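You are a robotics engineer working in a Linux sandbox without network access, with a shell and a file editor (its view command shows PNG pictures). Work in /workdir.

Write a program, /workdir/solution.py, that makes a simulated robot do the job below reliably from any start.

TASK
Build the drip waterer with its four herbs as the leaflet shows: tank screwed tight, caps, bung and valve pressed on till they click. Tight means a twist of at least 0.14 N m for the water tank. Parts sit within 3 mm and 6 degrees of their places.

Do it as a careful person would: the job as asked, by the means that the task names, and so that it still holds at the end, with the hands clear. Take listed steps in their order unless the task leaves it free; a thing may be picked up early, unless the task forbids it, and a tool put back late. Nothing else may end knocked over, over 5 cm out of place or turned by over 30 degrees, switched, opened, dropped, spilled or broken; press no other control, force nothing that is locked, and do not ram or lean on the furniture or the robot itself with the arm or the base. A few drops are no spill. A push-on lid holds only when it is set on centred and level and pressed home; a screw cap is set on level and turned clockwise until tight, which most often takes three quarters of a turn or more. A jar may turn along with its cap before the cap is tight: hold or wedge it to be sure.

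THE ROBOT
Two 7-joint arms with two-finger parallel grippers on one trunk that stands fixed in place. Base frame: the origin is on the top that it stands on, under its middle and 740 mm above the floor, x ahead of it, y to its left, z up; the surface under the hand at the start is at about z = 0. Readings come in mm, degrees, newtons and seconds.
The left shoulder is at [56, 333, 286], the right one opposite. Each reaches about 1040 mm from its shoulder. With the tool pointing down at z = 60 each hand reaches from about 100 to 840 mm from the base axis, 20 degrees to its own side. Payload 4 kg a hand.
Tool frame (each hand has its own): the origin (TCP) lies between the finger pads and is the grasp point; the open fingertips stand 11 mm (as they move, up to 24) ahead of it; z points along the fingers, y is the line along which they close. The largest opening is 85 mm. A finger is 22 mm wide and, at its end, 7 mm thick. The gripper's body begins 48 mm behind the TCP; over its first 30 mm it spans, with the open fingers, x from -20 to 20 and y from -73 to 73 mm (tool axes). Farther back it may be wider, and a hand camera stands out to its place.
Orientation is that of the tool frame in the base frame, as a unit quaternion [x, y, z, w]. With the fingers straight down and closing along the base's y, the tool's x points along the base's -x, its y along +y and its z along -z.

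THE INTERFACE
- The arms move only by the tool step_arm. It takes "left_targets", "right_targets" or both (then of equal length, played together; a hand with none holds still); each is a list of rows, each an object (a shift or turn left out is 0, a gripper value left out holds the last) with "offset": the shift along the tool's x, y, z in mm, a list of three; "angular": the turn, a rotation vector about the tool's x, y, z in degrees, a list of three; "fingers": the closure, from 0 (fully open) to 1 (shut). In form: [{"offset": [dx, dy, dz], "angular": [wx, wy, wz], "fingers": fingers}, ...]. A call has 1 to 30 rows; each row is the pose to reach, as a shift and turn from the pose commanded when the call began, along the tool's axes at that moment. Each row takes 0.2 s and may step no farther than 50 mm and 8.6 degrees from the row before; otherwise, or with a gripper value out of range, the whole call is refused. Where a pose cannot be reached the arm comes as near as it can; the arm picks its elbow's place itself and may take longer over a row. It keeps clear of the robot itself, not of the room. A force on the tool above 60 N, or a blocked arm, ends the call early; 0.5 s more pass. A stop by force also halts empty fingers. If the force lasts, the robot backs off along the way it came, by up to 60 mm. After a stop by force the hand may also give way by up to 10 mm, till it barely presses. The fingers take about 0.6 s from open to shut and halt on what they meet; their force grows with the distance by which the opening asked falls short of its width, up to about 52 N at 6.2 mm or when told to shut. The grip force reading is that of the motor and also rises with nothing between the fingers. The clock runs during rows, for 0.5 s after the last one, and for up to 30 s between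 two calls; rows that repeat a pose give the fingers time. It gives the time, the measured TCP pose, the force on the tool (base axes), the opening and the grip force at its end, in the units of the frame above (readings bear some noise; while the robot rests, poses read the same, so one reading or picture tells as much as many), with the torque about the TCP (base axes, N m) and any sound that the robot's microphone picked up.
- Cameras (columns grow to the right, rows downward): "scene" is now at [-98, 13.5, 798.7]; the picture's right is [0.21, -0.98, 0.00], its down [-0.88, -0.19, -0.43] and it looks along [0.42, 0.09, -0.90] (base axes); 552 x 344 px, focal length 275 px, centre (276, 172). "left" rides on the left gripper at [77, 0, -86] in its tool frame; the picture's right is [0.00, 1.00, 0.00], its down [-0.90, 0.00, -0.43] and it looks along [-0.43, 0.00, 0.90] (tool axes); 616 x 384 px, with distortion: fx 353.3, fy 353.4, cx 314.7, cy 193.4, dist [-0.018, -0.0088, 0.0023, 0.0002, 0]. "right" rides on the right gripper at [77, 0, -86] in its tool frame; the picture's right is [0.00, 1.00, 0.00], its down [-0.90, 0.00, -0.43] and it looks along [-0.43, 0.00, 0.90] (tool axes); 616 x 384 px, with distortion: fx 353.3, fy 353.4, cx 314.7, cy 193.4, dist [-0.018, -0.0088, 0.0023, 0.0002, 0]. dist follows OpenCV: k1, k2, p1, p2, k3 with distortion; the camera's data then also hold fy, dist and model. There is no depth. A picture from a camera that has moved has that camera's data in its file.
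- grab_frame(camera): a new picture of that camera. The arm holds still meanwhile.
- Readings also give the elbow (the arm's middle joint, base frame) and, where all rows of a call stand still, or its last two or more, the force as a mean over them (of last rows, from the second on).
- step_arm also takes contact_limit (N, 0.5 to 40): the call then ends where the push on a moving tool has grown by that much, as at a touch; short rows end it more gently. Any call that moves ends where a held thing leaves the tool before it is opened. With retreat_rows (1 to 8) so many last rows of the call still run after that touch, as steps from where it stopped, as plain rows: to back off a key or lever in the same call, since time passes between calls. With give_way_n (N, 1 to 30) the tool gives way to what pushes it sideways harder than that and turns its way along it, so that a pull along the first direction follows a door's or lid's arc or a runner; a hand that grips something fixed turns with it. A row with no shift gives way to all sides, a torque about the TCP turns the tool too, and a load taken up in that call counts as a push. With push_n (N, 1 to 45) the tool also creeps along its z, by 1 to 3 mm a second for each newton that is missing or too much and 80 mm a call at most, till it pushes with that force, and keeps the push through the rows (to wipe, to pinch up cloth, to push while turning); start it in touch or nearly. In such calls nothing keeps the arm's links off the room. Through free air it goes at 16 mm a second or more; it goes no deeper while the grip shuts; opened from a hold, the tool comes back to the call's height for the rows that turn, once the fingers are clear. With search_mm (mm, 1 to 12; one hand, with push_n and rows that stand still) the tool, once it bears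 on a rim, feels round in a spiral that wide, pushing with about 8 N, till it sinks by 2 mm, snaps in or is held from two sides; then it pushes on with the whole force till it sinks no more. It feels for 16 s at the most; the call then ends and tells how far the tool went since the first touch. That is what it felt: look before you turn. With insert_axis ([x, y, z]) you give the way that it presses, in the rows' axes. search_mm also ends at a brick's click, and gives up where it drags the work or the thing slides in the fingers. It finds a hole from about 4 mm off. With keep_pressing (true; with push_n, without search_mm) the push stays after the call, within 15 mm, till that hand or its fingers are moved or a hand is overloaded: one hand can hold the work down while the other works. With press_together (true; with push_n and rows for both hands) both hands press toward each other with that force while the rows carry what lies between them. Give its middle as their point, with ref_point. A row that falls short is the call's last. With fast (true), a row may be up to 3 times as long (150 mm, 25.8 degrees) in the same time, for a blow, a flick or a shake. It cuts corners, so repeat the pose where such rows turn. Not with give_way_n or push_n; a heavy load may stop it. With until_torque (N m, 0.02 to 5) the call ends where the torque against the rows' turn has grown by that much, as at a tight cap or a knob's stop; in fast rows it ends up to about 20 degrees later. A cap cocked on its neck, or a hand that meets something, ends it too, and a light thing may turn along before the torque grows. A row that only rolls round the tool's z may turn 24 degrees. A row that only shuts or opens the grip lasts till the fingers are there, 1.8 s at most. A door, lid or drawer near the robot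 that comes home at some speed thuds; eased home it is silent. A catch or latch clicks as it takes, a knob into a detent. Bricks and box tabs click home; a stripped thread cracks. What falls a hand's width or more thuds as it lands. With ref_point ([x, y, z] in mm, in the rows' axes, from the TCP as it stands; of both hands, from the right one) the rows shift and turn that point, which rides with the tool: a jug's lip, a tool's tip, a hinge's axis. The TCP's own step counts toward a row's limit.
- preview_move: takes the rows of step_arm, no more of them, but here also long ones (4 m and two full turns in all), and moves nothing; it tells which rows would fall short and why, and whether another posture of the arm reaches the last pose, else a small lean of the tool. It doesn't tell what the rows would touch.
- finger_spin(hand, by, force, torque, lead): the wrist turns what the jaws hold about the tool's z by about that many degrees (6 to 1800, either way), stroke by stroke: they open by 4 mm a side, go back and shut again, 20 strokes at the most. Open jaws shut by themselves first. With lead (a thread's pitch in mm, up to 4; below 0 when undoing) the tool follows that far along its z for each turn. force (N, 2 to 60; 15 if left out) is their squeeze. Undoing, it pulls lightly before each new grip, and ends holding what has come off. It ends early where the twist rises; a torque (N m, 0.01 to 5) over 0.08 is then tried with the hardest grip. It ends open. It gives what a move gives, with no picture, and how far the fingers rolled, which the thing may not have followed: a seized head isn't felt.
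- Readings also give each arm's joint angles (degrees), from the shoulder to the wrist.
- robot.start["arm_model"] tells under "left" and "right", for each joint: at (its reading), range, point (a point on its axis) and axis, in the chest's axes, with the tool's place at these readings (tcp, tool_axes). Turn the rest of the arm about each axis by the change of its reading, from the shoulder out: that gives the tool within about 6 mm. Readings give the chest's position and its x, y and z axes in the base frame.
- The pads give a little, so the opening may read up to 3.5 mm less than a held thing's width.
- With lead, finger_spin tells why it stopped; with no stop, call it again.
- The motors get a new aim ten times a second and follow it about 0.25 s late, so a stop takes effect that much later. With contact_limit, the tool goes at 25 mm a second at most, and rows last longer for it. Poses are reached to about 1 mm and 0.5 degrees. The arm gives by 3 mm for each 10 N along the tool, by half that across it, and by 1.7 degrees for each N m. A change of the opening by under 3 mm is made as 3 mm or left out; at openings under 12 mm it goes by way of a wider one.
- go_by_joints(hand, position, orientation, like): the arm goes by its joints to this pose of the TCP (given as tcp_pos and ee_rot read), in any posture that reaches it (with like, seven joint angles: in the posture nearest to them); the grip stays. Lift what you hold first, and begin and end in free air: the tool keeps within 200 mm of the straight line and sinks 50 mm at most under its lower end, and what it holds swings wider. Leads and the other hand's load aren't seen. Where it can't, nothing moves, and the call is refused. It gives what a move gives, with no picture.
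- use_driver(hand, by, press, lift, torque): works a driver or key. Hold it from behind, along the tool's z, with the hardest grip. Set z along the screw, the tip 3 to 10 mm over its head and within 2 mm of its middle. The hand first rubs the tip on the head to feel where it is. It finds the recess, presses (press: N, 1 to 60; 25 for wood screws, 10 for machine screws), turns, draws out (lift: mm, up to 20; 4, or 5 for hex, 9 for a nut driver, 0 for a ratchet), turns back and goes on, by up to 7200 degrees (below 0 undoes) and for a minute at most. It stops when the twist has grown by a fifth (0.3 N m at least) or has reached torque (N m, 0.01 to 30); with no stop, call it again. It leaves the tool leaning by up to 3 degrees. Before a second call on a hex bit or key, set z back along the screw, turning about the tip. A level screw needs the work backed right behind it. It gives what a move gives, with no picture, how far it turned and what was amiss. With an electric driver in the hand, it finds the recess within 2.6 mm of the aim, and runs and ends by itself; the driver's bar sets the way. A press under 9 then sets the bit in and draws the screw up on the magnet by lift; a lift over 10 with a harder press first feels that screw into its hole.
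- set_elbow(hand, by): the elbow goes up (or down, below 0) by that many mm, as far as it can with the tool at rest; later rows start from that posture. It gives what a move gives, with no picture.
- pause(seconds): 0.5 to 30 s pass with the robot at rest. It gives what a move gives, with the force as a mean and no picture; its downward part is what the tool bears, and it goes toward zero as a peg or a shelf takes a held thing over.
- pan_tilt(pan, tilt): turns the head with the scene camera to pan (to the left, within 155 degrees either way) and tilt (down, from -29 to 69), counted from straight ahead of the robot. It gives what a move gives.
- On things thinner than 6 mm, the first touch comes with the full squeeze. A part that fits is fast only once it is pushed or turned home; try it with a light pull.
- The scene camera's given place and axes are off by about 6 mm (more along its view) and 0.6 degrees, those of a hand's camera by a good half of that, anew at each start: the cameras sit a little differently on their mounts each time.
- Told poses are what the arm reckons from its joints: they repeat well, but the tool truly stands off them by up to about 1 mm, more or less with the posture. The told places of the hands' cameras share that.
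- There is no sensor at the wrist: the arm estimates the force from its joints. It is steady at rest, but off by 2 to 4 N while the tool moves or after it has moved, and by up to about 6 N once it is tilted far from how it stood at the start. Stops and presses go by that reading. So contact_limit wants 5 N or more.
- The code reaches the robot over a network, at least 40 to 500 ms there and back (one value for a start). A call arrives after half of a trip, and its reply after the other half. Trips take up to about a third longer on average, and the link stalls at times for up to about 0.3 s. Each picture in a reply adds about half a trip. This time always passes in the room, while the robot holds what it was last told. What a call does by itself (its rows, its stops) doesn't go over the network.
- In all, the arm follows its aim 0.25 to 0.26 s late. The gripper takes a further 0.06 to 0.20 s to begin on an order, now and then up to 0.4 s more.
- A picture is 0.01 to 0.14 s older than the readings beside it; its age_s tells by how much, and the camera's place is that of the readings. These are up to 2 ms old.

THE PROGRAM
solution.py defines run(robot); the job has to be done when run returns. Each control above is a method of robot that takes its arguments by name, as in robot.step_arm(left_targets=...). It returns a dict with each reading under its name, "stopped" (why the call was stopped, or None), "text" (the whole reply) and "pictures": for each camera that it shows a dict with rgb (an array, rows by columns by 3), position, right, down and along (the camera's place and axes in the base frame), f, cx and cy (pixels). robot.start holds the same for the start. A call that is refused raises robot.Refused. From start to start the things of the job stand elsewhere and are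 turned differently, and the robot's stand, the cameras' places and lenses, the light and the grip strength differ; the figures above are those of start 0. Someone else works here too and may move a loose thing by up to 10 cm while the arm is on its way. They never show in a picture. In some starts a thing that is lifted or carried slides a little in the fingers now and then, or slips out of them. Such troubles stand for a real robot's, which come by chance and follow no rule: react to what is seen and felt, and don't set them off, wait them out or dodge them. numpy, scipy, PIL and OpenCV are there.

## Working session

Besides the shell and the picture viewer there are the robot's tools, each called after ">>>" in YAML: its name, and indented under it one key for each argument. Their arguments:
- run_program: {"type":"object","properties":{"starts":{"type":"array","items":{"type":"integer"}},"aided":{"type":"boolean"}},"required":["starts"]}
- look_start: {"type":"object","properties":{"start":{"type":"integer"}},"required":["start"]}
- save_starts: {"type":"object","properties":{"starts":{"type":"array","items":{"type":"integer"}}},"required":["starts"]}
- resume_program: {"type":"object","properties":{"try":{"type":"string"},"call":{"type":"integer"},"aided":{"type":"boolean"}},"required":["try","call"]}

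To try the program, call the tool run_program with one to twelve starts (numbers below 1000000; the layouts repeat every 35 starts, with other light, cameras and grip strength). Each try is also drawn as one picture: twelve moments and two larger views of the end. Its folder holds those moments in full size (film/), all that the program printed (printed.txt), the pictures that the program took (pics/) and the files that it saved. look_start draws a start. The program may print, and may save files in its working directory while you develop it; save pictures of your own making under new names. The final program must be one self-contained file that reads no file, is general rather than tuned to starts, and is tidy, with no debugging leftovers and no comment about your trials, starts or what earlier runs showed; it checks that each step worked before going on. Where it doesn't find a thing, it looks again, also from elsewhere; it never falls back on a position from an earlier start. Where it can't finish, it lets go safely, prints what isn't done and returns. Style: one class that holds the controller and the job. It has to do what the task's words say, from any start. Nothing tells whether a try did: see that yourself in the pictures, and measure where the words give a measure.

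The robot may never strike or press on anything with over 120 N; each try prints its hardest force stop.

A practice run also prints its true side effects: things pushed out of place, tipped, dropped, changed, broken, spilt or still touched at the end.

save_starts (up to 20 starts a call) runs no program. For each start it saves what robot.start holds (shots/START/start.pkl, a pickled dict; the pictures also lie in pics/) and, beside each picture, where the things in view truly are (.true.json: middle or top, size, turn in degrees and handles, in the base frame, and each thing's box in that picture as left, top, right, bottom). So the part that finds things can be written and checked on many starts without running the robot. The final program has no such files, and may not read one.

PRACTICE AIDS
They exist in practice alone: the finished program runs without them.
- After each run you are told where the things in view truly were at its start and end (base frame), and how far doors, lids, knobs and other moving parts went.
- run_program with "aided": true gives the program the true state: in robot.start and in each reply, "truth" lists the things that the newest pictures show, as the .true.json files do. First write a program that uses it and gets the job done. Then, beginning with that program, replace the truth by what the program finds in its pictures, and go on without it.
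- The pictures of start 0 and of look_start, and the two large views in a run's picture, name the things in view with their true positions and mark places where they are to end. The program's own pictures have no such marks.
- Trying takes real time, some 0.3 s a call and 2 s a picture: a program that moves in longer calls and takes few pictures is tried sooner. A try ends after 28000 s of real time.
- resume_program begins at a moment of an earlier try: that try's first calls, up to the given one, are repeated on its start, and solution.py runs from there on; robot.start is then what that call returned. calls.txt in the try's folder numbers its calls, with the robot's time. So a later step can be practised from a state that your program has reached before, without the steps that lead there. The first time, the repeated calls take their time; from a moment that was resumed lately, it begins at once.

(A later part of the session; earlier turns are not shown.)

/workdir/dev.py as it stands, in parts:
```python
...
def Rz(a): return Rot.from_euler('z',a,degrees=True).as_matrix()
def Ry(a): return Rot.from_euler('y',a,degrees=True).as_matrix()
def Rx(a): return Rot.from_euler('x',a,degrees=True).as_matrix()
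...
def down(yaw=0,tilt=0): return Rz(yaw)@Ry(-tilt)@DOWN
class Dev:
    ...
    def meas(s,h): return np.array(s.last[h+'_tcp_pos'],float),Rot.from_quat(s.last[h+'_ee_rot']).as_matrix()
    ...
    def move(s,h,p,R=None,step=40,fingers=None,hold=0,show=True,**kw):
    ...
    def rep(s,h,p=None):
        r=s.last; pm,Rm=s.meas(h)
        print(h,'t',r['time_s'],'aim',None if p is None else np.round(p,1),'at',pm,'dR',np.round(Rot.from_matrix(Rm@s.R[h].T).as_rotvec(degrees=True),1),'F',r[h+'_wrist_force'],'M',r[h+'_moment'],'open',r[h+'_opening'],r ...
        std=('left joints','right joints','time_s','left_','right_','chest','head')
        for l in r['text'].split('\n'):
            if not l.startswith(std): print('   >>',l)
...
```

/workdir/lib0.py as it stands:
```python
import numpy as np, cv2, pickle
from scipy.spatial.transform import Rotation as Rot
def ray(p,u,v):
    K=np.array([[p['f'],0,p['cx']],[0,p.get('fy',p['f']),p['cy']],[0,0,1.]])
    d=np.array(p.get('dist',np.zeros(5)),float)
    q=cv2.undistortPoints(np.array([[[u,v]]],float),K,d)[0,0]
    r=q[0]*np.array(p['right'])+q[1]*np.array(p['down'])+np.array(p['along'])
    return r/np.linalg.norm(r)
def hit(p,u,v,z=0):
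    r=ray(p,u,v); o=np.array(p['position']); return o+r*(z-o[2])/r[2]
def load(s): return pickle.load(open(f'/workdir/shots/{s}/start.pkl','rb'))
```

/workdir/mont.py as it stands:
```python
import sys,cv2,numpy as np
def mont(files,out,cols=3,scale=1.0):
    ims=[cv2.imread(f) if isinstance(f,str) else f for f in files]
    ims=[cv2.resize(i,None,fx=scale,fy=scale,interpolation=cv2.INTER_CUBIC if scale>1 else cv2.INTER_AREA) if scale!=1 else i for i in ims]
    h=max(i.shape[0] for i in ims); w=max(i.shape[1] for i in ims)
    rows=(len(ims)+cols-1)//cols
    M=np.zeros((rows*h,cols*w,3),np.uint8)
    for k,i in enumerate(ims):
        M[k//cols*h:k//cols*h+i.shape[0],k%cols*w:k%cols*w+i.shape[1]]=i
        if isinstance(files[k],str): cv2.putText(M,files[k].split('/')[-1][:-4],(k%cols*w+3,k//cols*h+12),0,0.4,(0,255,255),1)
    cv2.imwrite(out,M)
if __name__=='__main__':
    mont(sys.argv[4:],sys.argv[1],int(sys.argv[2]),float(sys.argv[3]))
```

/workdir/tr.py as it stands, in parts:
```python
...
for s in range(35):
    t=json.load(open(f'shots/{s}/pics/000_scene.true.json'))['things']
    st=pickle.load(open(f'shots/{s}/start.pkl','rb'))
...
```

View /workdir/tmp/a.png

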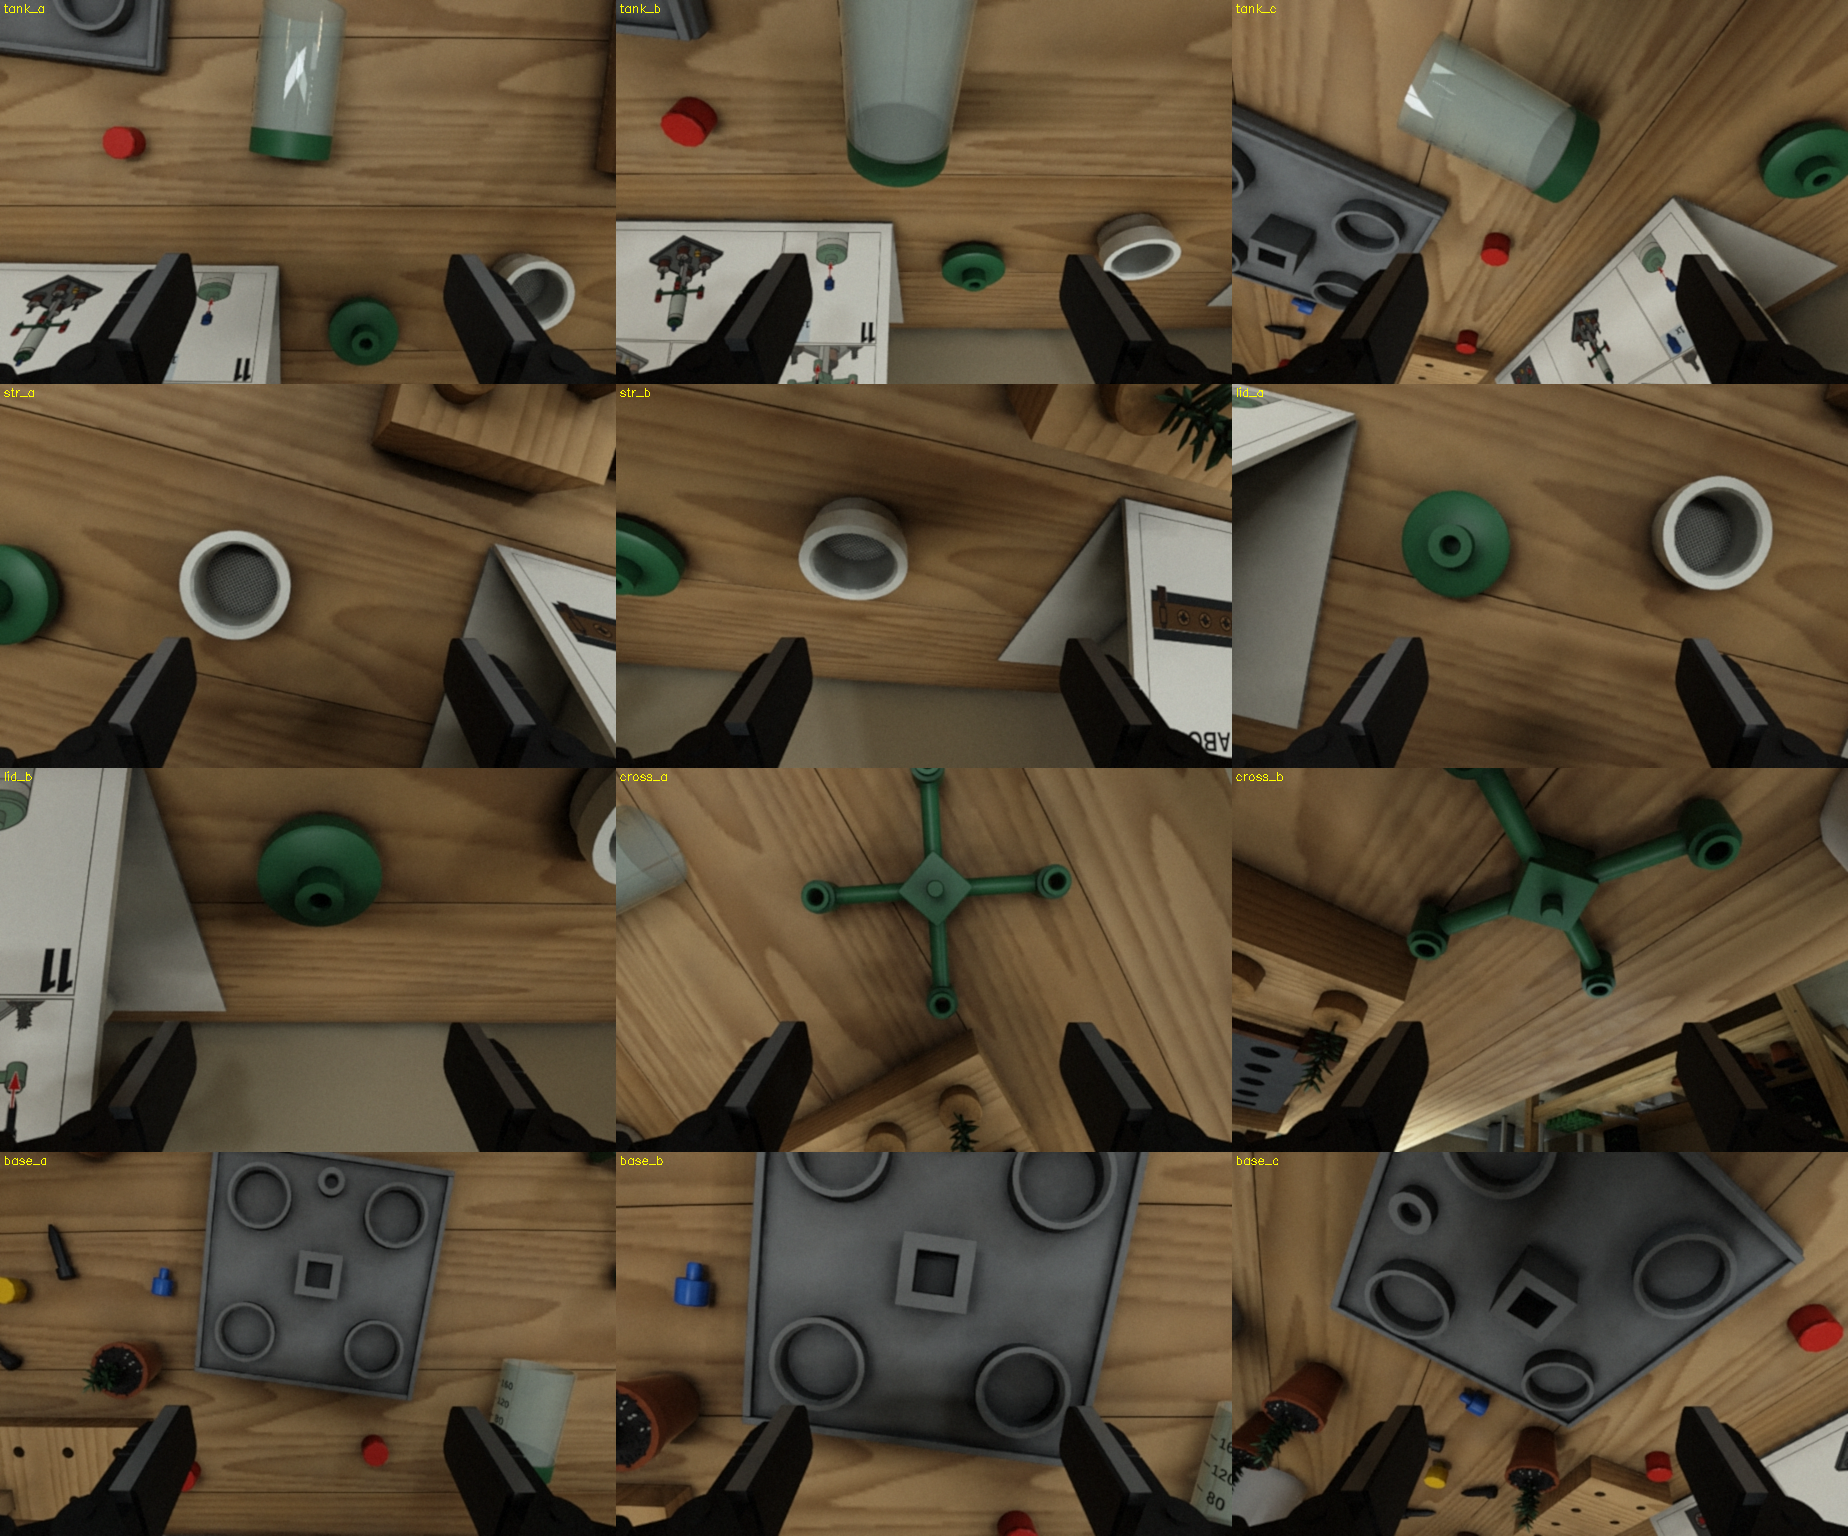

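View /workdir/tmp/b.png

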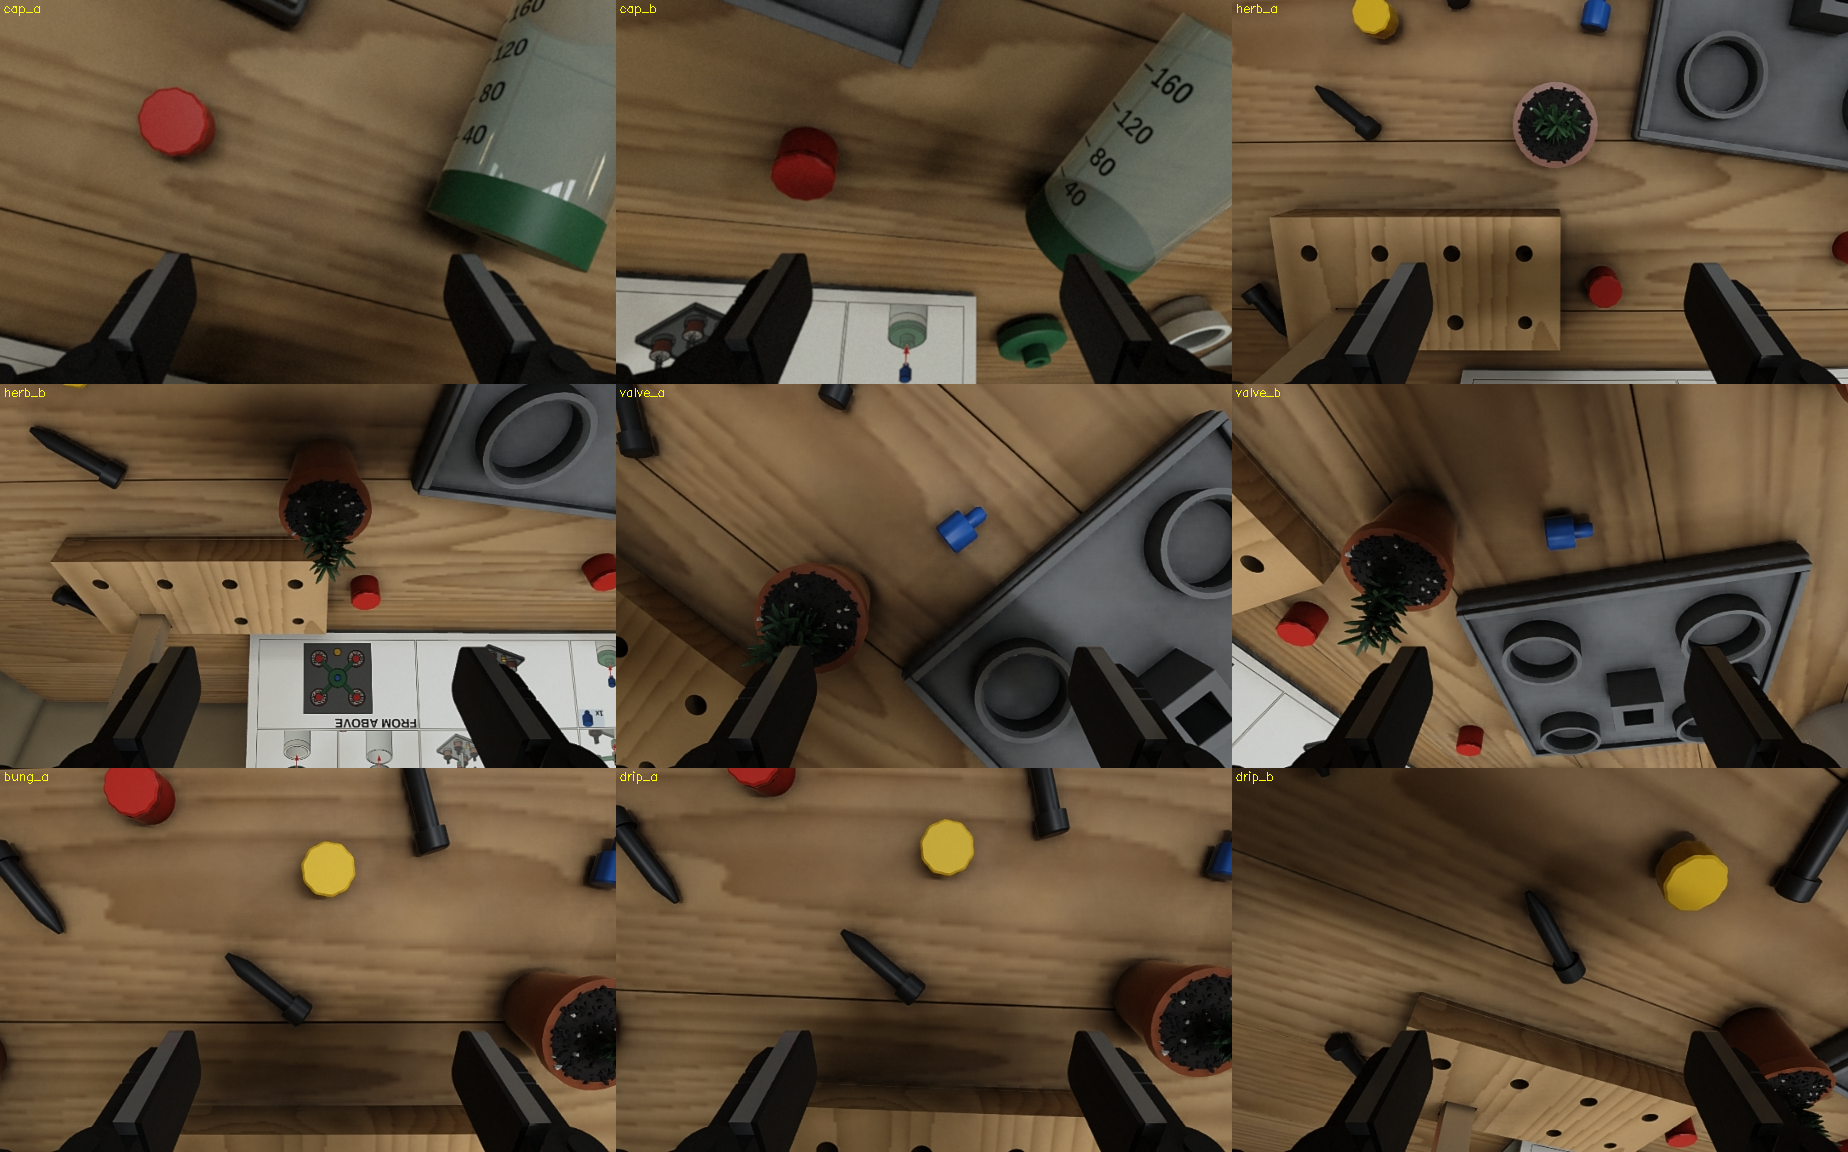

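```bash
cd /workdir; grep -h -E "bung|valve|tank\"" shots/*/pics/000_scene.true.json | python3 -c "
import sys,json
for l in sys.stdin.read().replace('}{','}\n{').split('\n'):
    if l.strip():
        for t in json.loads(l)['things']:
            if t['name'].split()[-1] in('bung','valve','tank'): print(t)
"
python3 - <<'E'
import pickle,re,numpy as np
from scipy.spatial.transform import Rotation as Rot
s=pickle.load(open('shots/0/start.pkl','rb'))
def fk(m,q):
    R=np.eye(3);t=np.zeros(3);pts=[]
    for i in range(7):
        a=np.array(m['axis'][i]);a/=np.linalg.norm(a);p=np.array(m['point'][i])
        pts.append(R@p+t)
        Ri=Rot.from_rotvec(a*np.radians(q[i]-m['at'][i])).as_matrix()
        t=t+R@(p-Ri@p);R=R@Ri
    return np.array(pts)+[0,0,285.8],R@np.array(m['tcp'])+t+[0,0,285.8],R@np.array(m['tool_axes']).T
np.set_printoptions(precision=1,suppress=True,linewidth=200)
for h in('left','right'):
    p,t,R=fk(s['arm_model'][h],np.zeros(7)); print(p,t,R)
for l in open('runs/005_start0/printed.txt'):
    m=re.match(r'(left|right) t .* at \[(.*?)\].* J \[(.*?)\]',l)
    if m:
        q=np.array(eval(m[3])); p,t,R=fk(s['arm_model'][m[1]],q)
        print(m[1],q,t-np.array(m[2].split(),float),'elbow',p[3], 'BLOCK' if 'blocked' in l else '')
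E
```

```text
{'name': 'water tank', 'centre': [395.0, -114.0, 30.0], 'size': [59.0, 59.0, 100.0], 'yaw': 86.0, 'tilt': 90, 'foot_top_z': [0.0, 59.0], 'box': [142, 217, 178, 251]}
{'name': 'drain bung', 'centre': [229.0, -819.0, 13.0], 'size': [24.0, 24.0, 25.0], 'yaw': 162.0, 'tilt': 0, 'foot_top_z': [0.0, 25.0]}
{'name': 'water tank', 'centre': [217.0, -1.0, 30.0], 'size': [59.0, 59.0, 100.0], 'yaw': -29.0, 'tilt': 90, 'foot_top_z': [0.0, 59.0], 'box': [218, 207, 244, 244]}
{'name': 'air valve', 'centre': [448.0, -105.0, 9.0], 'size': [18.0, 18.0, 25.0], 'yaw': -8.0, 'tilt': 90, 'foot_top_z': [0.0, 18.0]}
[[  60.   330.   157.5]
 [  60.   335.4  285.8]
 [  60.   341.8  496.2]
 [  60.   335.4  706.6]
 [  60.   329.1  915. ]
 [  59.9  328.9 1020.9]
 [  60.   328.8 1188.4]] [  60.   328.8 1330.4] [[-1.  0. -0.]
 [-0. -1.  0.]
 [-0.  0.  1.]]
[[  60.  -330.   157.5]
 [  60.  -335.3  285.8]
 [  60.  -341.7  496.2]
 [  60.  -335.4  706.6]
 [  60.  -329.   915. ]
 [  60.1 -328.8 1020.9]
 [  60.  -328.6 1188.4]] [  60.1 -328.7 1330.4] [[-1.  0.  0.]
 [-0. -1. -0.]
 [ 0. -0.  1.]]
right [-18.    5.7 -25.1  96.8   2.4  77.9 172.5] [0.5 0.  0.3] elbow [  95.3 -347.8  704.8] 
left [-43.2  53.7 -76.1  89.8  43.3  91.1 142.7] [-0.1 -0.   0.3] elbow [297.5 567.1 539.9] 
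left [-70.6  38.  -86.6 138.5  75.1  42.2 111. ] [ 0.2 -0.4  0.3] elbow [133.6 573.4 621.3] 
left [-62.6  43.8 -89.3 112.4  46.2  73.6 137.2] [-0.4  0.4  0.1] elbow [181.5 589.8 593.9] 
left [ -53.5   98.9 -136.1  119.4   71.5  117.4  175.3] [-0.4  0.5  0.3] elbow [294.5 674.5 225.1] 
left [ -57.    62.6 -106.7  108.5   57.2   99.2  108.2] [0.1 0.3 0.1] elbow [250.5 648.3 484.9] 
left [-47.8  74.1 -78.7  56.3  66.7 107.3 157.9] [0.2 0.4 0.1] elbow [322.9 635.6 407.1] 
left [-78.6  68.3 -90.8 116.1  90.3  70.1 125.1] [ 0.2 -0.3 -0. ] elbow [125.2 713.3 447.3] 
left [-65.7  62.3 -90.1  98.4  62.6  90.3 133.8] [-0.2  0.  -0.1] elbow [201.3 671.7 487.1] 
left [-33.1  75.3 -76.6  50.   63.4 106.7 149.2] [-0.5 -0.2 -0.2] elbow [394.  560.  398.6] BLOCK
left [-56.7  67.4 -84.9 113.9  93.6  63.3 118.2] [-0.2  0.4 -0.5] elbow [262.6 658.8 453.4] 
left [-64.   54.7 -99.5 112.1  54.   84.4 130.7] [-0.4 -0.2  0.1] elbow [197.4 641.  534.1] 
left [-110.7   57.3  -98.5  118.7   43.2   86.7  113.3] [0.  0.3 0. ] elbow [-75.8 653.5 518.5] 
left [-57.   20.2 -55.5 143.7  46.4  53.4  12.8] [-0.   0.1 -0.2] elbow [129.6 452.1 682.5] 
left [ -96.8   37.  -111.7  132.7   37.1   67.8   84.4] [0.6 0.2 0.3] elbow [ 16.6 575.  625.4] 
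left [-25.5  43.2 -89.9 106.5  29.4  82.1 106.9] [-0.  -0.2  0.2] elbow [310.7 462.6 596.9] 
left [-19.1  51.7 -76.7 117.6  41.7  65.4 101.2] [ 0.1 -0.2  0. ] elbow [365.  446.5 551.5] 
left [-51.9  31.1 -91.6 144.8  42.6  28.8 169.7] [0.  0.1 0.2] elbow [181.3 504.1 649.4] 
left [-18.8  24.2 -59.8 115.2  21.4  63.9 111.7] [-0.1  0.   0.1] elbow [215.8 392.  671.9] 
left [-19.8  57.  -45.2  90.3  32.4  71.7 127.7] [ 0.3 -0.1  0.1] elbow [387.2 455.6 518.8] 
left [ 11.5  27.7 -18.2 134.1  70.6  27.5  71.8] [ 0.1  0.1 -0.1] elbow [251.1 297.  659.3] 
left [-40.4  -5.5 -29.2 110.8   3.5  81.  174. ] [0.1 0.4 0.3] elbow [ 22.9 306.6 704.3] 
right [ 20.2  39.9 -31.3  85.9   9.2  69.3 128.8] [ 0.7 -0.2  0. ] elbow [ 313.1 -243.6  610.8] 
right [ 68.8  20.4  -2.3 121.7  42.9  37.3  74.5] [-0.9  0.3 -0.3] elbow [ 118.  -195.4  680.3] 
right [ 14.9  11.3 -33.9 111.5   7.5  59.4 128.1] [-0.5  0.3  0.3] elbow [ 138.  -315.9  699.2] 
right [ 33.4  47.7 -37.8  88.9  22.7  67.1 143.6] [-0.3  0.5  0.1] elbow [ 321.4 -165.7  571.9] 
right [ 26.1  26.7 -41.6 127.4  44.3  22.5 148. ] [-0.2 -0.5 -0.2] elbow [ 229.5 -254.7  663.7] 
right [  7.6  36.3 -33.2 113.4  13.2  48.2 132.5] [-0.2 -0.1  0.2] elbow [ 305.  -303.8  627. ] 
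right [ -8.6  50.7 -65.6 112.8  40.4  59.7 104.4] [-0.1  0.   0. ] elbow [ 377.  -387.1  556.8] BLOCK
right [ -8.6  50.8 -65.1 112.   41.1  60.2 105.8] [0.4 0.3 0.5] elbow [ 377.5 -387.2  556.3] BLOCK
right [-10.7  39.1 -70.8 143.5  86.   42.8  77.6] [0.2 0.4 0.4] elbow [ 314.4 -387.9  616.2] BLOCK
right [-11.   38.6 -73.5 142.   81.7  44.3  79.7] [0.2 0.5 0.2] elbow [ 311.2 -388.9  618.5] BLOCK
right [-11.   38.6 -73.9 141.2  80.4  44.6  81.4] [-0.1  0.3  0.2] elbow [ 311.2 -389.   618.5] BLOCK
right [-10.9  38.1 -74.7 140.7  79.   44.6  81.9] [-0.3  0.2 -0.2] elbow [ 308.4 -388.1  620.8] BLOCK
right [-11.2  38.  -75.3 140.6  78.1  44.5  83. ] [ 0.2  0.3 -0.3] elbow [ 307.5 -389.3  621.2] BLOCK
```

```bash
cd /workdir; cat >> lib0.py <<'E'
def proj(p,X):
    X=np.asarray(X,float)-np.array(p['position'])
    x=X@np.array(p['right']);y=X@np.array(p['down']);z=X@np.array(p['along'])
    x=x/z;y=y/z
    k1,k2,p1,p2,k3=p.get('dist',np.zeros(5))
    r2=x*x+y*y; g=1+k1*r2+k2*r2*r2
    return np.stack([p['f']*(x*g+2*p1*x*y+p2*(r2+2*x*x))+p['cx'],p.get('fy',p['f'])*(y*g+p1*(r2+2*y*y)+2*p2*x*y)+p['cy']],-1)
def ortho(p,x0,x1,y0,y1,res,z=0):
    xs=np.arange(x1,x0,-res);ys=np.arange(y1,y0,-res)
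    X=np.stack(list(np.meshgrid(xs,ys,indexing='ij'))+[np.full((len(xs),len(ys)),z)],-1)
    uv=proj(p,X).astype(np.float32)
    return cv2.remap(p['rgb'][...,::-1],uv[...,0],uv[...,1],cv2.INTER_CUBIC)
E
python3 - <<'E'
from lib0 import *
import json
from mont import mont
ims=[]
for s in (0,1,7,8,9,16,27,29,33):
    t=json.load(open(f'shots/{s}/pics/000_scene.true.json'))['things'][1]['centre']
    p=load(s)['pictures']['scene']
    im=ortho(p,t[0]-700,t[0]+400,t[1]-450,t[1]+1050,2.5)
    for k in range(0,1500,100):
        cv2.line(im,(int((k+50)/2.5),0),(int((k+50)/2.5),8),(0,255,255)); cv2.putText(im,str(1000-k),(int((k+50)/2.5)-10,18),0,0.3,(0,255,255))
        cv2.line(im,(0,int(k/2.5)),(8,int(k/2.5)),(0,255,255)); cv2.putText(im,str(400-k),(10,int(k/2.5)+3),0,0.3,(0,255,255))
    ims.append(im)
mont(ims,'tmp/a.png',3,1)
E
```

```text
(no output)
```

View /workdir/tmp/a.png

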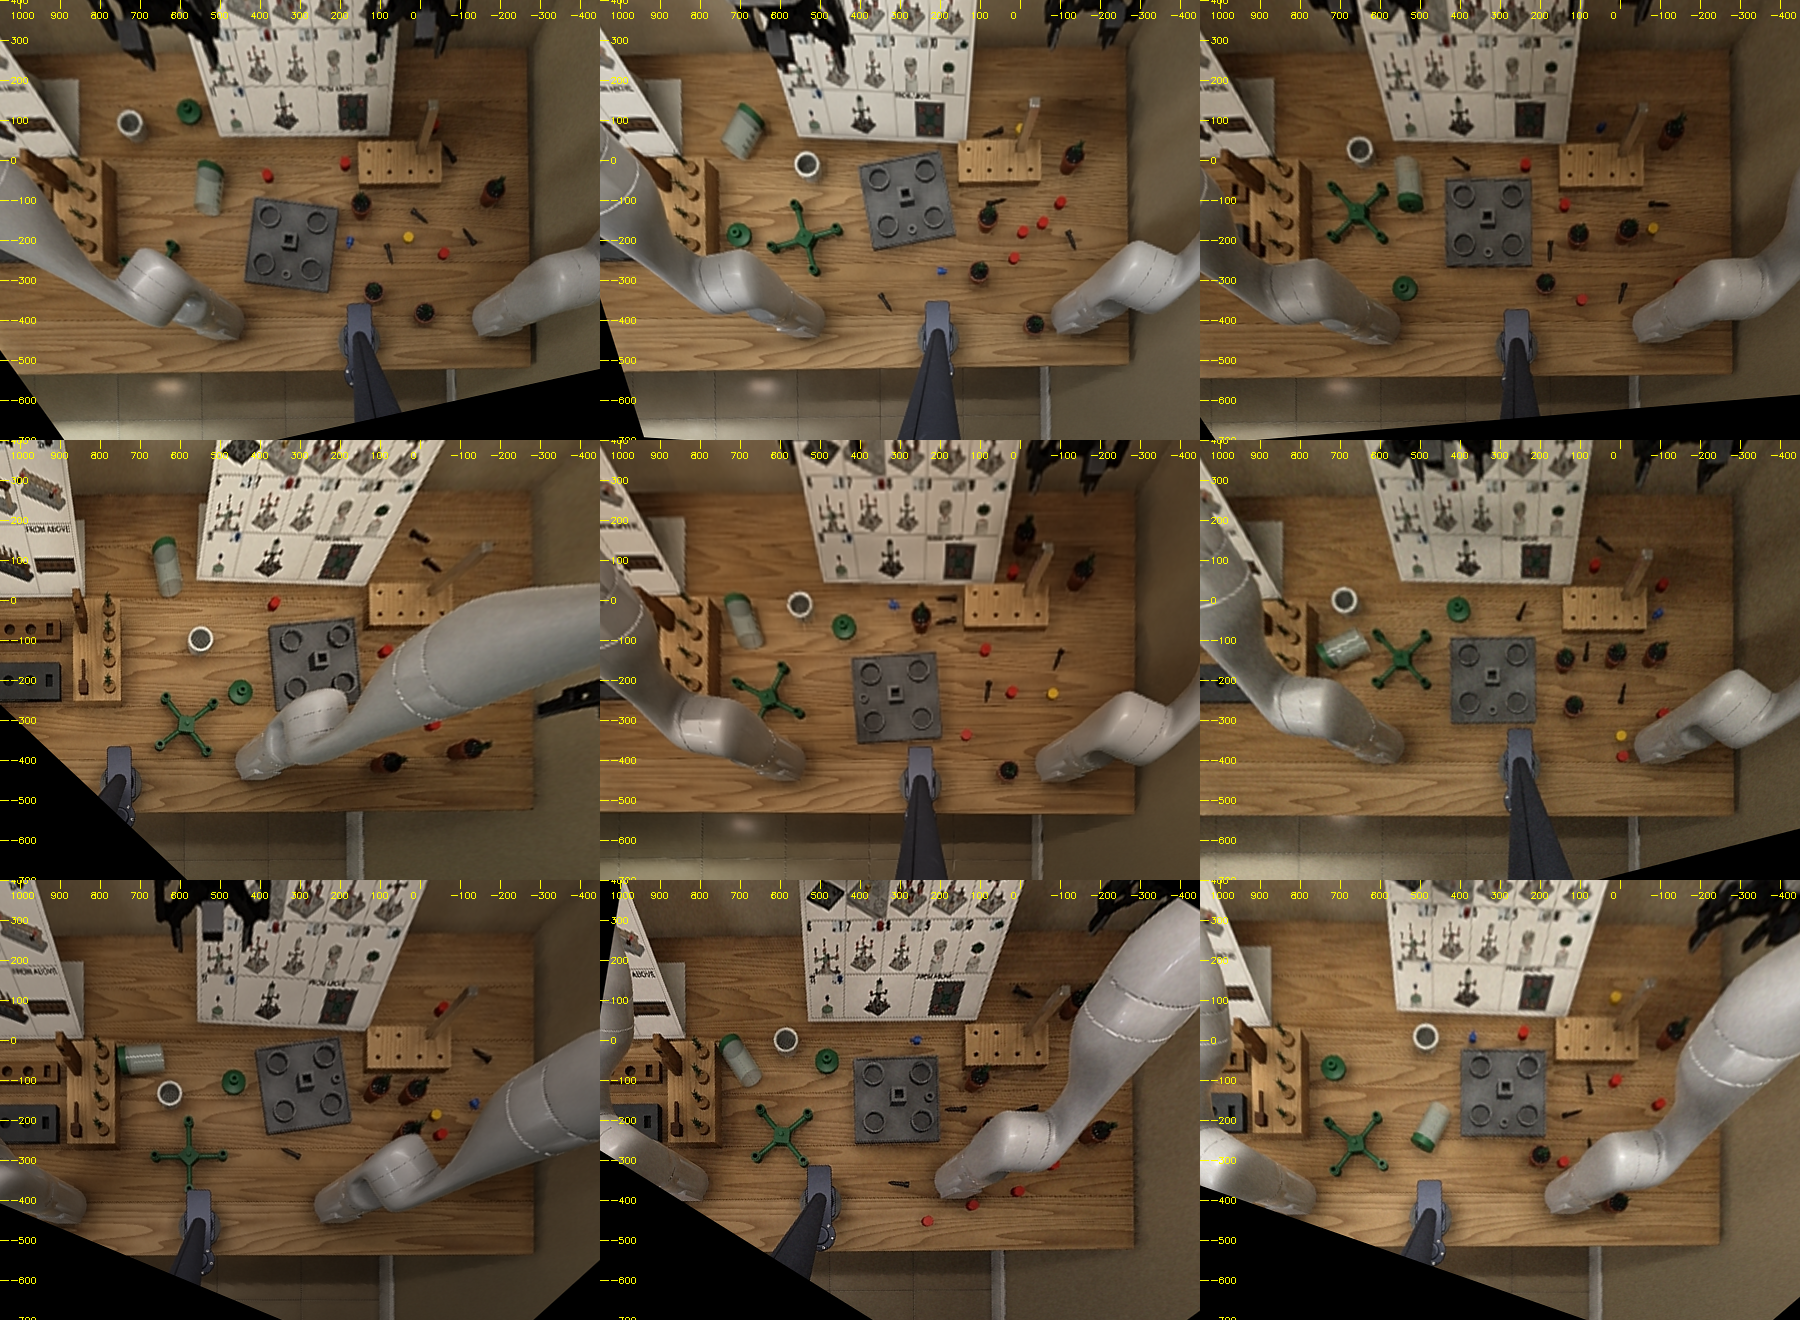

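```bash
cd /workdir; cat > kin.py <<'E'
import numpy as np
from scipy.spatial.transform import Rotation as Rot
def skew(a): return np.array([[0,-a[2],a[1]],[a[2],0,-a[0]],[-a[1],a[0],0.]])
class Kin:
    def __init__(s,m,chest=(0,0,285.8)):
        s.at=np.array(m['at']); s.ax=np.array(m['axis'],float); s.ax/=np.linalg.norm(s.ax,axis=1)[:,None]
        s.pt=np.array(m['point'])+chest; s.tcp=np.array(m['tcp'])+chest; s.Rt=Rot.from_matrix(np.array(m['tool_axes']).T).as_matrix()
        s.lim=np.array(m['range']); s.K=np.array([skew(a) for a in s.ax]); s.K2=s.K@s.K
    def fk(s,q):
        q=np.radians(np.atleast_2d(q)-s.at); N=len(q)
        R=np.tile(np.eye(3),(N,1,1)); t=np.zeros((N,3)); P=np.empty((N,7,3)); A=np.empty((N,7,3))
        for i in range(7):
            P[:,i]=R@s.pt[i]+t; A[:,i]=R@s.ax[i]
            R=R@(np.eye(3)+np.sin(q[:,i])[:,None,None]*s.K[i]+(1-np.cos(q[:,i]))[:,None,None]*s.K2[i])
            t=P[:,i]-R@s.pt[i]
        return R@s.tcp+t,R@s.Rt,P,A
    def jac(s,q):
        p,R,P,A=s.fk(q)
        return p,R,np.concatenate([np.cross(A,p[:,None]-P)/1000,A],2).transpose(0,2,1)
    def ik(s,p,R,q,it=30,W=None):
        q=np.atleast_2d(q).astype(float).copy(); W=np.ones(7) if W is None else W
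        for _ in range(it):
            p0,R0,J=s.jac(q)
            e=np.concatenate([(p-p0)/1000,Rot.from_matrix(R@R0.transpose(0,2,1)).as_rotvec()],1)
            JW=J*W
            dq=(JW.transpose(0,2,1)@np.linalg.solve(JW@J.transpose(0,2,1)+1e-5*np.eye(6),e[...,None]))[...,0]
            dq*=np.minimum(1,0.4/np.maximum(np.abs(dq).max(1,keepdims=True),1e-9))
            q=np.clip(q+np.degrees(dq),s.lim[:,0],s.lim[:,1])
        return q,np.linalg.norm(e[:,:3],axis=1)*1000+np.degrees(np.linalg.norm(e[:,3:],axis=1))
E
cat > solution.py <<'E'
import sys; sys.path.insert(0,'/workdir')
from dev import *
from kin import *
def run(robot):
    d=Dev(robot); k=Kin(robot.start['arm_model']['left']); rng=np.random.default_rng(0); log=[]
    h='left'
    def Q(): return np.array(d.last[h+'_joint angles'])
    d.move(h,[400,200,420],down(0))
    t0=time.time()
    for n in range(40):
        while 1:
            p=rng.uniform([300,100,400],[480,600,500]); R=down(rng.uniform(-180,180),0)@Rx(rng.uniform(-30,30))@Ry(rng.uniform(-30,30))
            q,e=k.ik(p,R,Q()*0.7+0.3*np.array([0,20,0,90,0,70,0])+rng.normal(0,25,7))
            P=k.fk(q)[2][0]
            if e[0]<0.1 and P[3,2]>450 and P[3,1]>200 and P[:,0].max()<620 and np.all(q[0]>k.lim[:,0]+10) and np.all(q[0]<k.lim[:,1]-10): break
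        q0=Q(); q=q[0]; ta=d.last['time_s']
        path=k.fk(np.linspace(q0,q,30))[0]; u=path[-1]-path[0]; u/=np.linalg.norm(u); dv=np.linalg.norm(np.cross(path-path[0],u),axis=1).max()
        try:
            d.last=robot.go_by_joints(hand=h,position=list(p),orientation=list(Rot.from_matrix(R).as_quat()),like=list(q))
        except robot.Refused as ex:
            print('REFUSED',ex,'dev',dv,'sink',min(path[0,2],path[-1,2])-path[:,2].min()); continue
        d.p[h],d.R[h]=p,R
        print('GO dq',np.round(q-q0),'err',np.round(Q()-q,1),'perr',np.round(d.meas(h)[0]-p,1),'dt',round(d.last['time_s']-ta,1),'len',np.linalg.norm(np.diff(path,axis=0),axis=1).sum().round(),'dev',dv.round(),'sink',(min(path[0,2],path[-1,2])-path[:,2].min()).round())
        if n<2: print(d.last['text'])
        for j in range(3):
            q0=Q(); p0,R0=d.p[h],d.R[h]
            dp=[np.zeros(3),np.array([0,0,-80.]),np.array([0,0,80.])][j] if n%2 else rng.uniform(-40,40,3)
            R1=R0 if n%4 else R0@Rz(rng.uniform(-40,40))
            d.move(h,p0+dp,R1,show=False,step=[40,10][n%3==0])
            log.append((q0,p0,R0,p0+dp,R1,Q(),d.meas(h)))
            qq=q0
            for f in np.linspace(0,1,11)[1:]: qq=k.ik(p0+dp*f,R0@Rot.from_rotvec(Rot.from_matrix(R0.T@R1).as_rotvec()*f).as_matrix(),qq,3)[0][0]
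            print('   step',np.round(dp),'q0',q0,'dq',np.round(Q()-q0,1),'vs minnorm',np.round(Q()-qq,1),'perr',np.round(d.meas(h)[0]-p0-dp,1))
    pickle.dump(log,open('log.pkl','wb'))
    print(time.time()-t0)
    print(robot.preview_move(left_targets=[{'offset':[0,0,100]},{'offset':[0,0,-900]}]))
    print(robot.preview_move(left_targets=[{'offset':[0,0,10]}]))
E
```

```text
(no output)
```

>>> run_program:
  starts: [8]

```text
start 8: the program ran to its end; ended at 343 s after 163 calls; force stops 0; side effects: none; picture: runs/006_start8/film.png
truly, at the start (base frame, mm): waterer base middle [296.0, -480.0, 22.0], turned -85.0 degrees; square post middle [462.0, -755.0, 79.0], turned -90.0 degrees; pipe cross middle [146.0, -159.0, 21.0], turned 82.0 degrees; potted herb middle [47.0, -640.0, 42.0], turned 102.0 degrees; dripper middle [613.0, -745.0, 6.0], turned 158.0 degrees; potted herb middle [78.0, -831.0, 42.0], turned -12.0 degrees; dripper middle [92.0, -498.0, 6.0], turned -169.0 degrees; potted herb middle [265.0, -778.0, 42.0], turned 107.0 degrees; dripper middle [542.0, -776.0, 6.0], turned 150.0 degrees; potted herb middle [297.0, -910.0, 42.0], turned -83.0 degrees; dripper middle [367.0, -760.0, 6.0], turned 151.0 degrees; tank strainer middle [351.0, -194.0, 16.0], turned 143.0 degrees; tank lid middle [229.0, -295.0, 15.0], turned -178.0 degrees; dripper cap middle [124.0, -602.0, 10.0], turned 165.0 degrees; dripper cap middle [145.0, -770.0, 10.0], turned -101.0 degrees; dripper cap middle [328.0, -654.0, 10.0], turned -66.0 degrees
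truly, at the end (base frame, mm): waterer base middle [296.0, -480.0, 22.0], turned -85.0 degrees; square post middle [462.0, -755.0, 79.0], turned -90.0 degrees; pipe cross middle [146.0, -159.0, 21.0], turned 82.0 degrees; potted herb middle [47.0, -640.0, 42.0], turned 102.0 degrees; dripper middle [613.0, -745.0, 6.0], turned 158.0 degrees; potted herb middle [78.0, -831.0, 42.0], turned -12.0 degrees; dripper middle [92.0, -498.0, 6.0], turned -169.0 degrees; potted herb middle [265.0, -778.0, 42.0], turned 107.0 degrees; dripper middle [542.0, -776.0, 6.0], turned 150.0 degrees; potted herb middle [297.0, -910.0, 42.0], turned -83.0 degrees; dripper middle [367.0, -760.0, 6.0], turned 151.0 degrees; tank strainer middle [351.0, -194.0, 16.0], turned 143.0 degrees; tank lid middle [229.0, -295.0, 15.0], turned -178.0 degrees; dripper cap middle [124.0, -602.0, 10.0], turned 165.0 degrees; dripper cap middle [145.0, -770.0, 10.0], turned -101.0 degrees; dripper cap middle [328.0, -654.0, 10.0], turned -66.0 degrees
0.3 -0.3  0.4] dt 3.8 len 371.0 dev 35.0 sink 0.0
   step [0. 0. 0.] q0 [   3.    16.2  -54.1   62.4   31.5   95.4 -104.2] dq [-0.1 -0.1  0.   0.1 -0.1  0.   0. ] vs minnorm [ 0.2  0.   0.1 -0.1  0.1  0.2 -0.3] perr [ 0.2 -0.   0.5]
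   step [  0.   0. -80.] q0 [   2.9   16.1  -54.1   62.5   31.4   95.4 -104.2] dq [ -5.2  -1.5  -0.9  16.9  -1.5 -14.8  -4.4] vs minnorm [-0.2  0.2 -0.7 -0.   0.4  0.2 -0.7] perr [-0.2  0.1  0.1]
   step [ 0.  0. 80.] q0 [  -2.3   14.6  -55.    79.4   29.9   80.6 -108.6] dq [  4.3   1.9  -0.7 -16.8   2.1  14.9   3.9] vs minnorm [-0.4  0.3 -0.8 -0.   0.3  0.2 -0.5] perr [ 0.3 -0.  -0.6]
GO dq [-65.   3.  10.  10. -39.  -4.  85.] err [-1.3  0.6 -2.5 -0.2  1.2 -0.  -0.9] perr [-0.1  0.1  0. ] dt 5.0 len 372.0 dev 36.0 sink 0.0
   step [-22.  33.  22.] q0 [-64.2  19.8 -47.7  72.5  -5.5  91.9 -20.4] dq [-3.9  0.   1.  -4.5 -0.5  5.9  4.2] vs minnorm [ 0.3 -0.1  0.5 -0.  -0.1  0.1  0.3] perr [-0.3  0.1  0.2]
   step [ -4.  38. -14.] q0 [-68.1  19.8 -46.7  68.   -6.   97.8 -16.2] dq [-1.4  3.   1.7 -1.4  1.7  0.2  3.8] vs minnorm [ 0.4 -0.   0.6 -0.1 -0.1  0.2  0.4] perr [-0.3  0.3 -0.2]
   step [  7. -24.  -3.] q0 [-69.5  22.8 -45.   66.6  -4.3  98.  -12.4] dq [ 1.7 -1.6 -0.2  2.5 -1.  -2.1 -2.3] vs minnorm [ 0.3 -0.   0.4 -0.2  0.   0.2  0. ] perr [0.  0.3 0.2]
GO dq [ 17. -41.  36.  39. -12. -29. 104.] err [ 0.5  0.2  0.1 -0.3  0.4  0.2 -0.8] perr [-0.1  0.   0.4] dt 6.0 len 109.0 dev 17.0 sink 6.0
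   step [0. 0. 0.] q0 [-50.1 -20.   -8.8 107.8 -17.1  67.3  88.5] dq [-0.1  0.  -0.1  0.   0.   0.   0. ] vs minnorm [-0.2  0.2 -0.3 -0.3  0.1  0.3 -0.5] perr [0.1 0.1 0.3]
   step [  0.   0. -80.] q0 [-50.2 -20.   -8.9 107.8 -17.1  67.3  88.5] dq [  0.8   1.2  -0.5  14.2  -2.2 -15.    4. ] vs minnorm [-0.2  0.1 -0.2 -0.1  0.2  0.2 -0.5] perr [-0.1  0.  -0.7]
   step [ 0.  0. 80.] q0 [-49.4 -18.8  -9.4 122.  -19.3  52.3  92.5] dq [ -1.2  -1.4   0.4 -13.9   1.9  14.8  -3.3] vs minnorm [-0.5 -0.  -0.4  0.  -0.1  0.1  0.2] perr [ 0.1 -0.6 -0.4]
157.18976712226868
{'stopped': None, 'text': 'left hand would fall short: row 2 (row 2: joint 6 at its end (1 is at the shoulder); short by 618.0 mm and 0.0 degrees; no clear posture reaches the last pose from here)', 'left hand would fall short': 'row 2 (row 2: joint 6 at its end (1 is at the shoulder); short by 618.0 mm and 0.0 degrees; no clear posture reaches the last pose from here)', 'pictures': {}}
{'stopped': None, 'text': 'every row is in reach', 'every row is in reach': '', 'pictures': {}}
```

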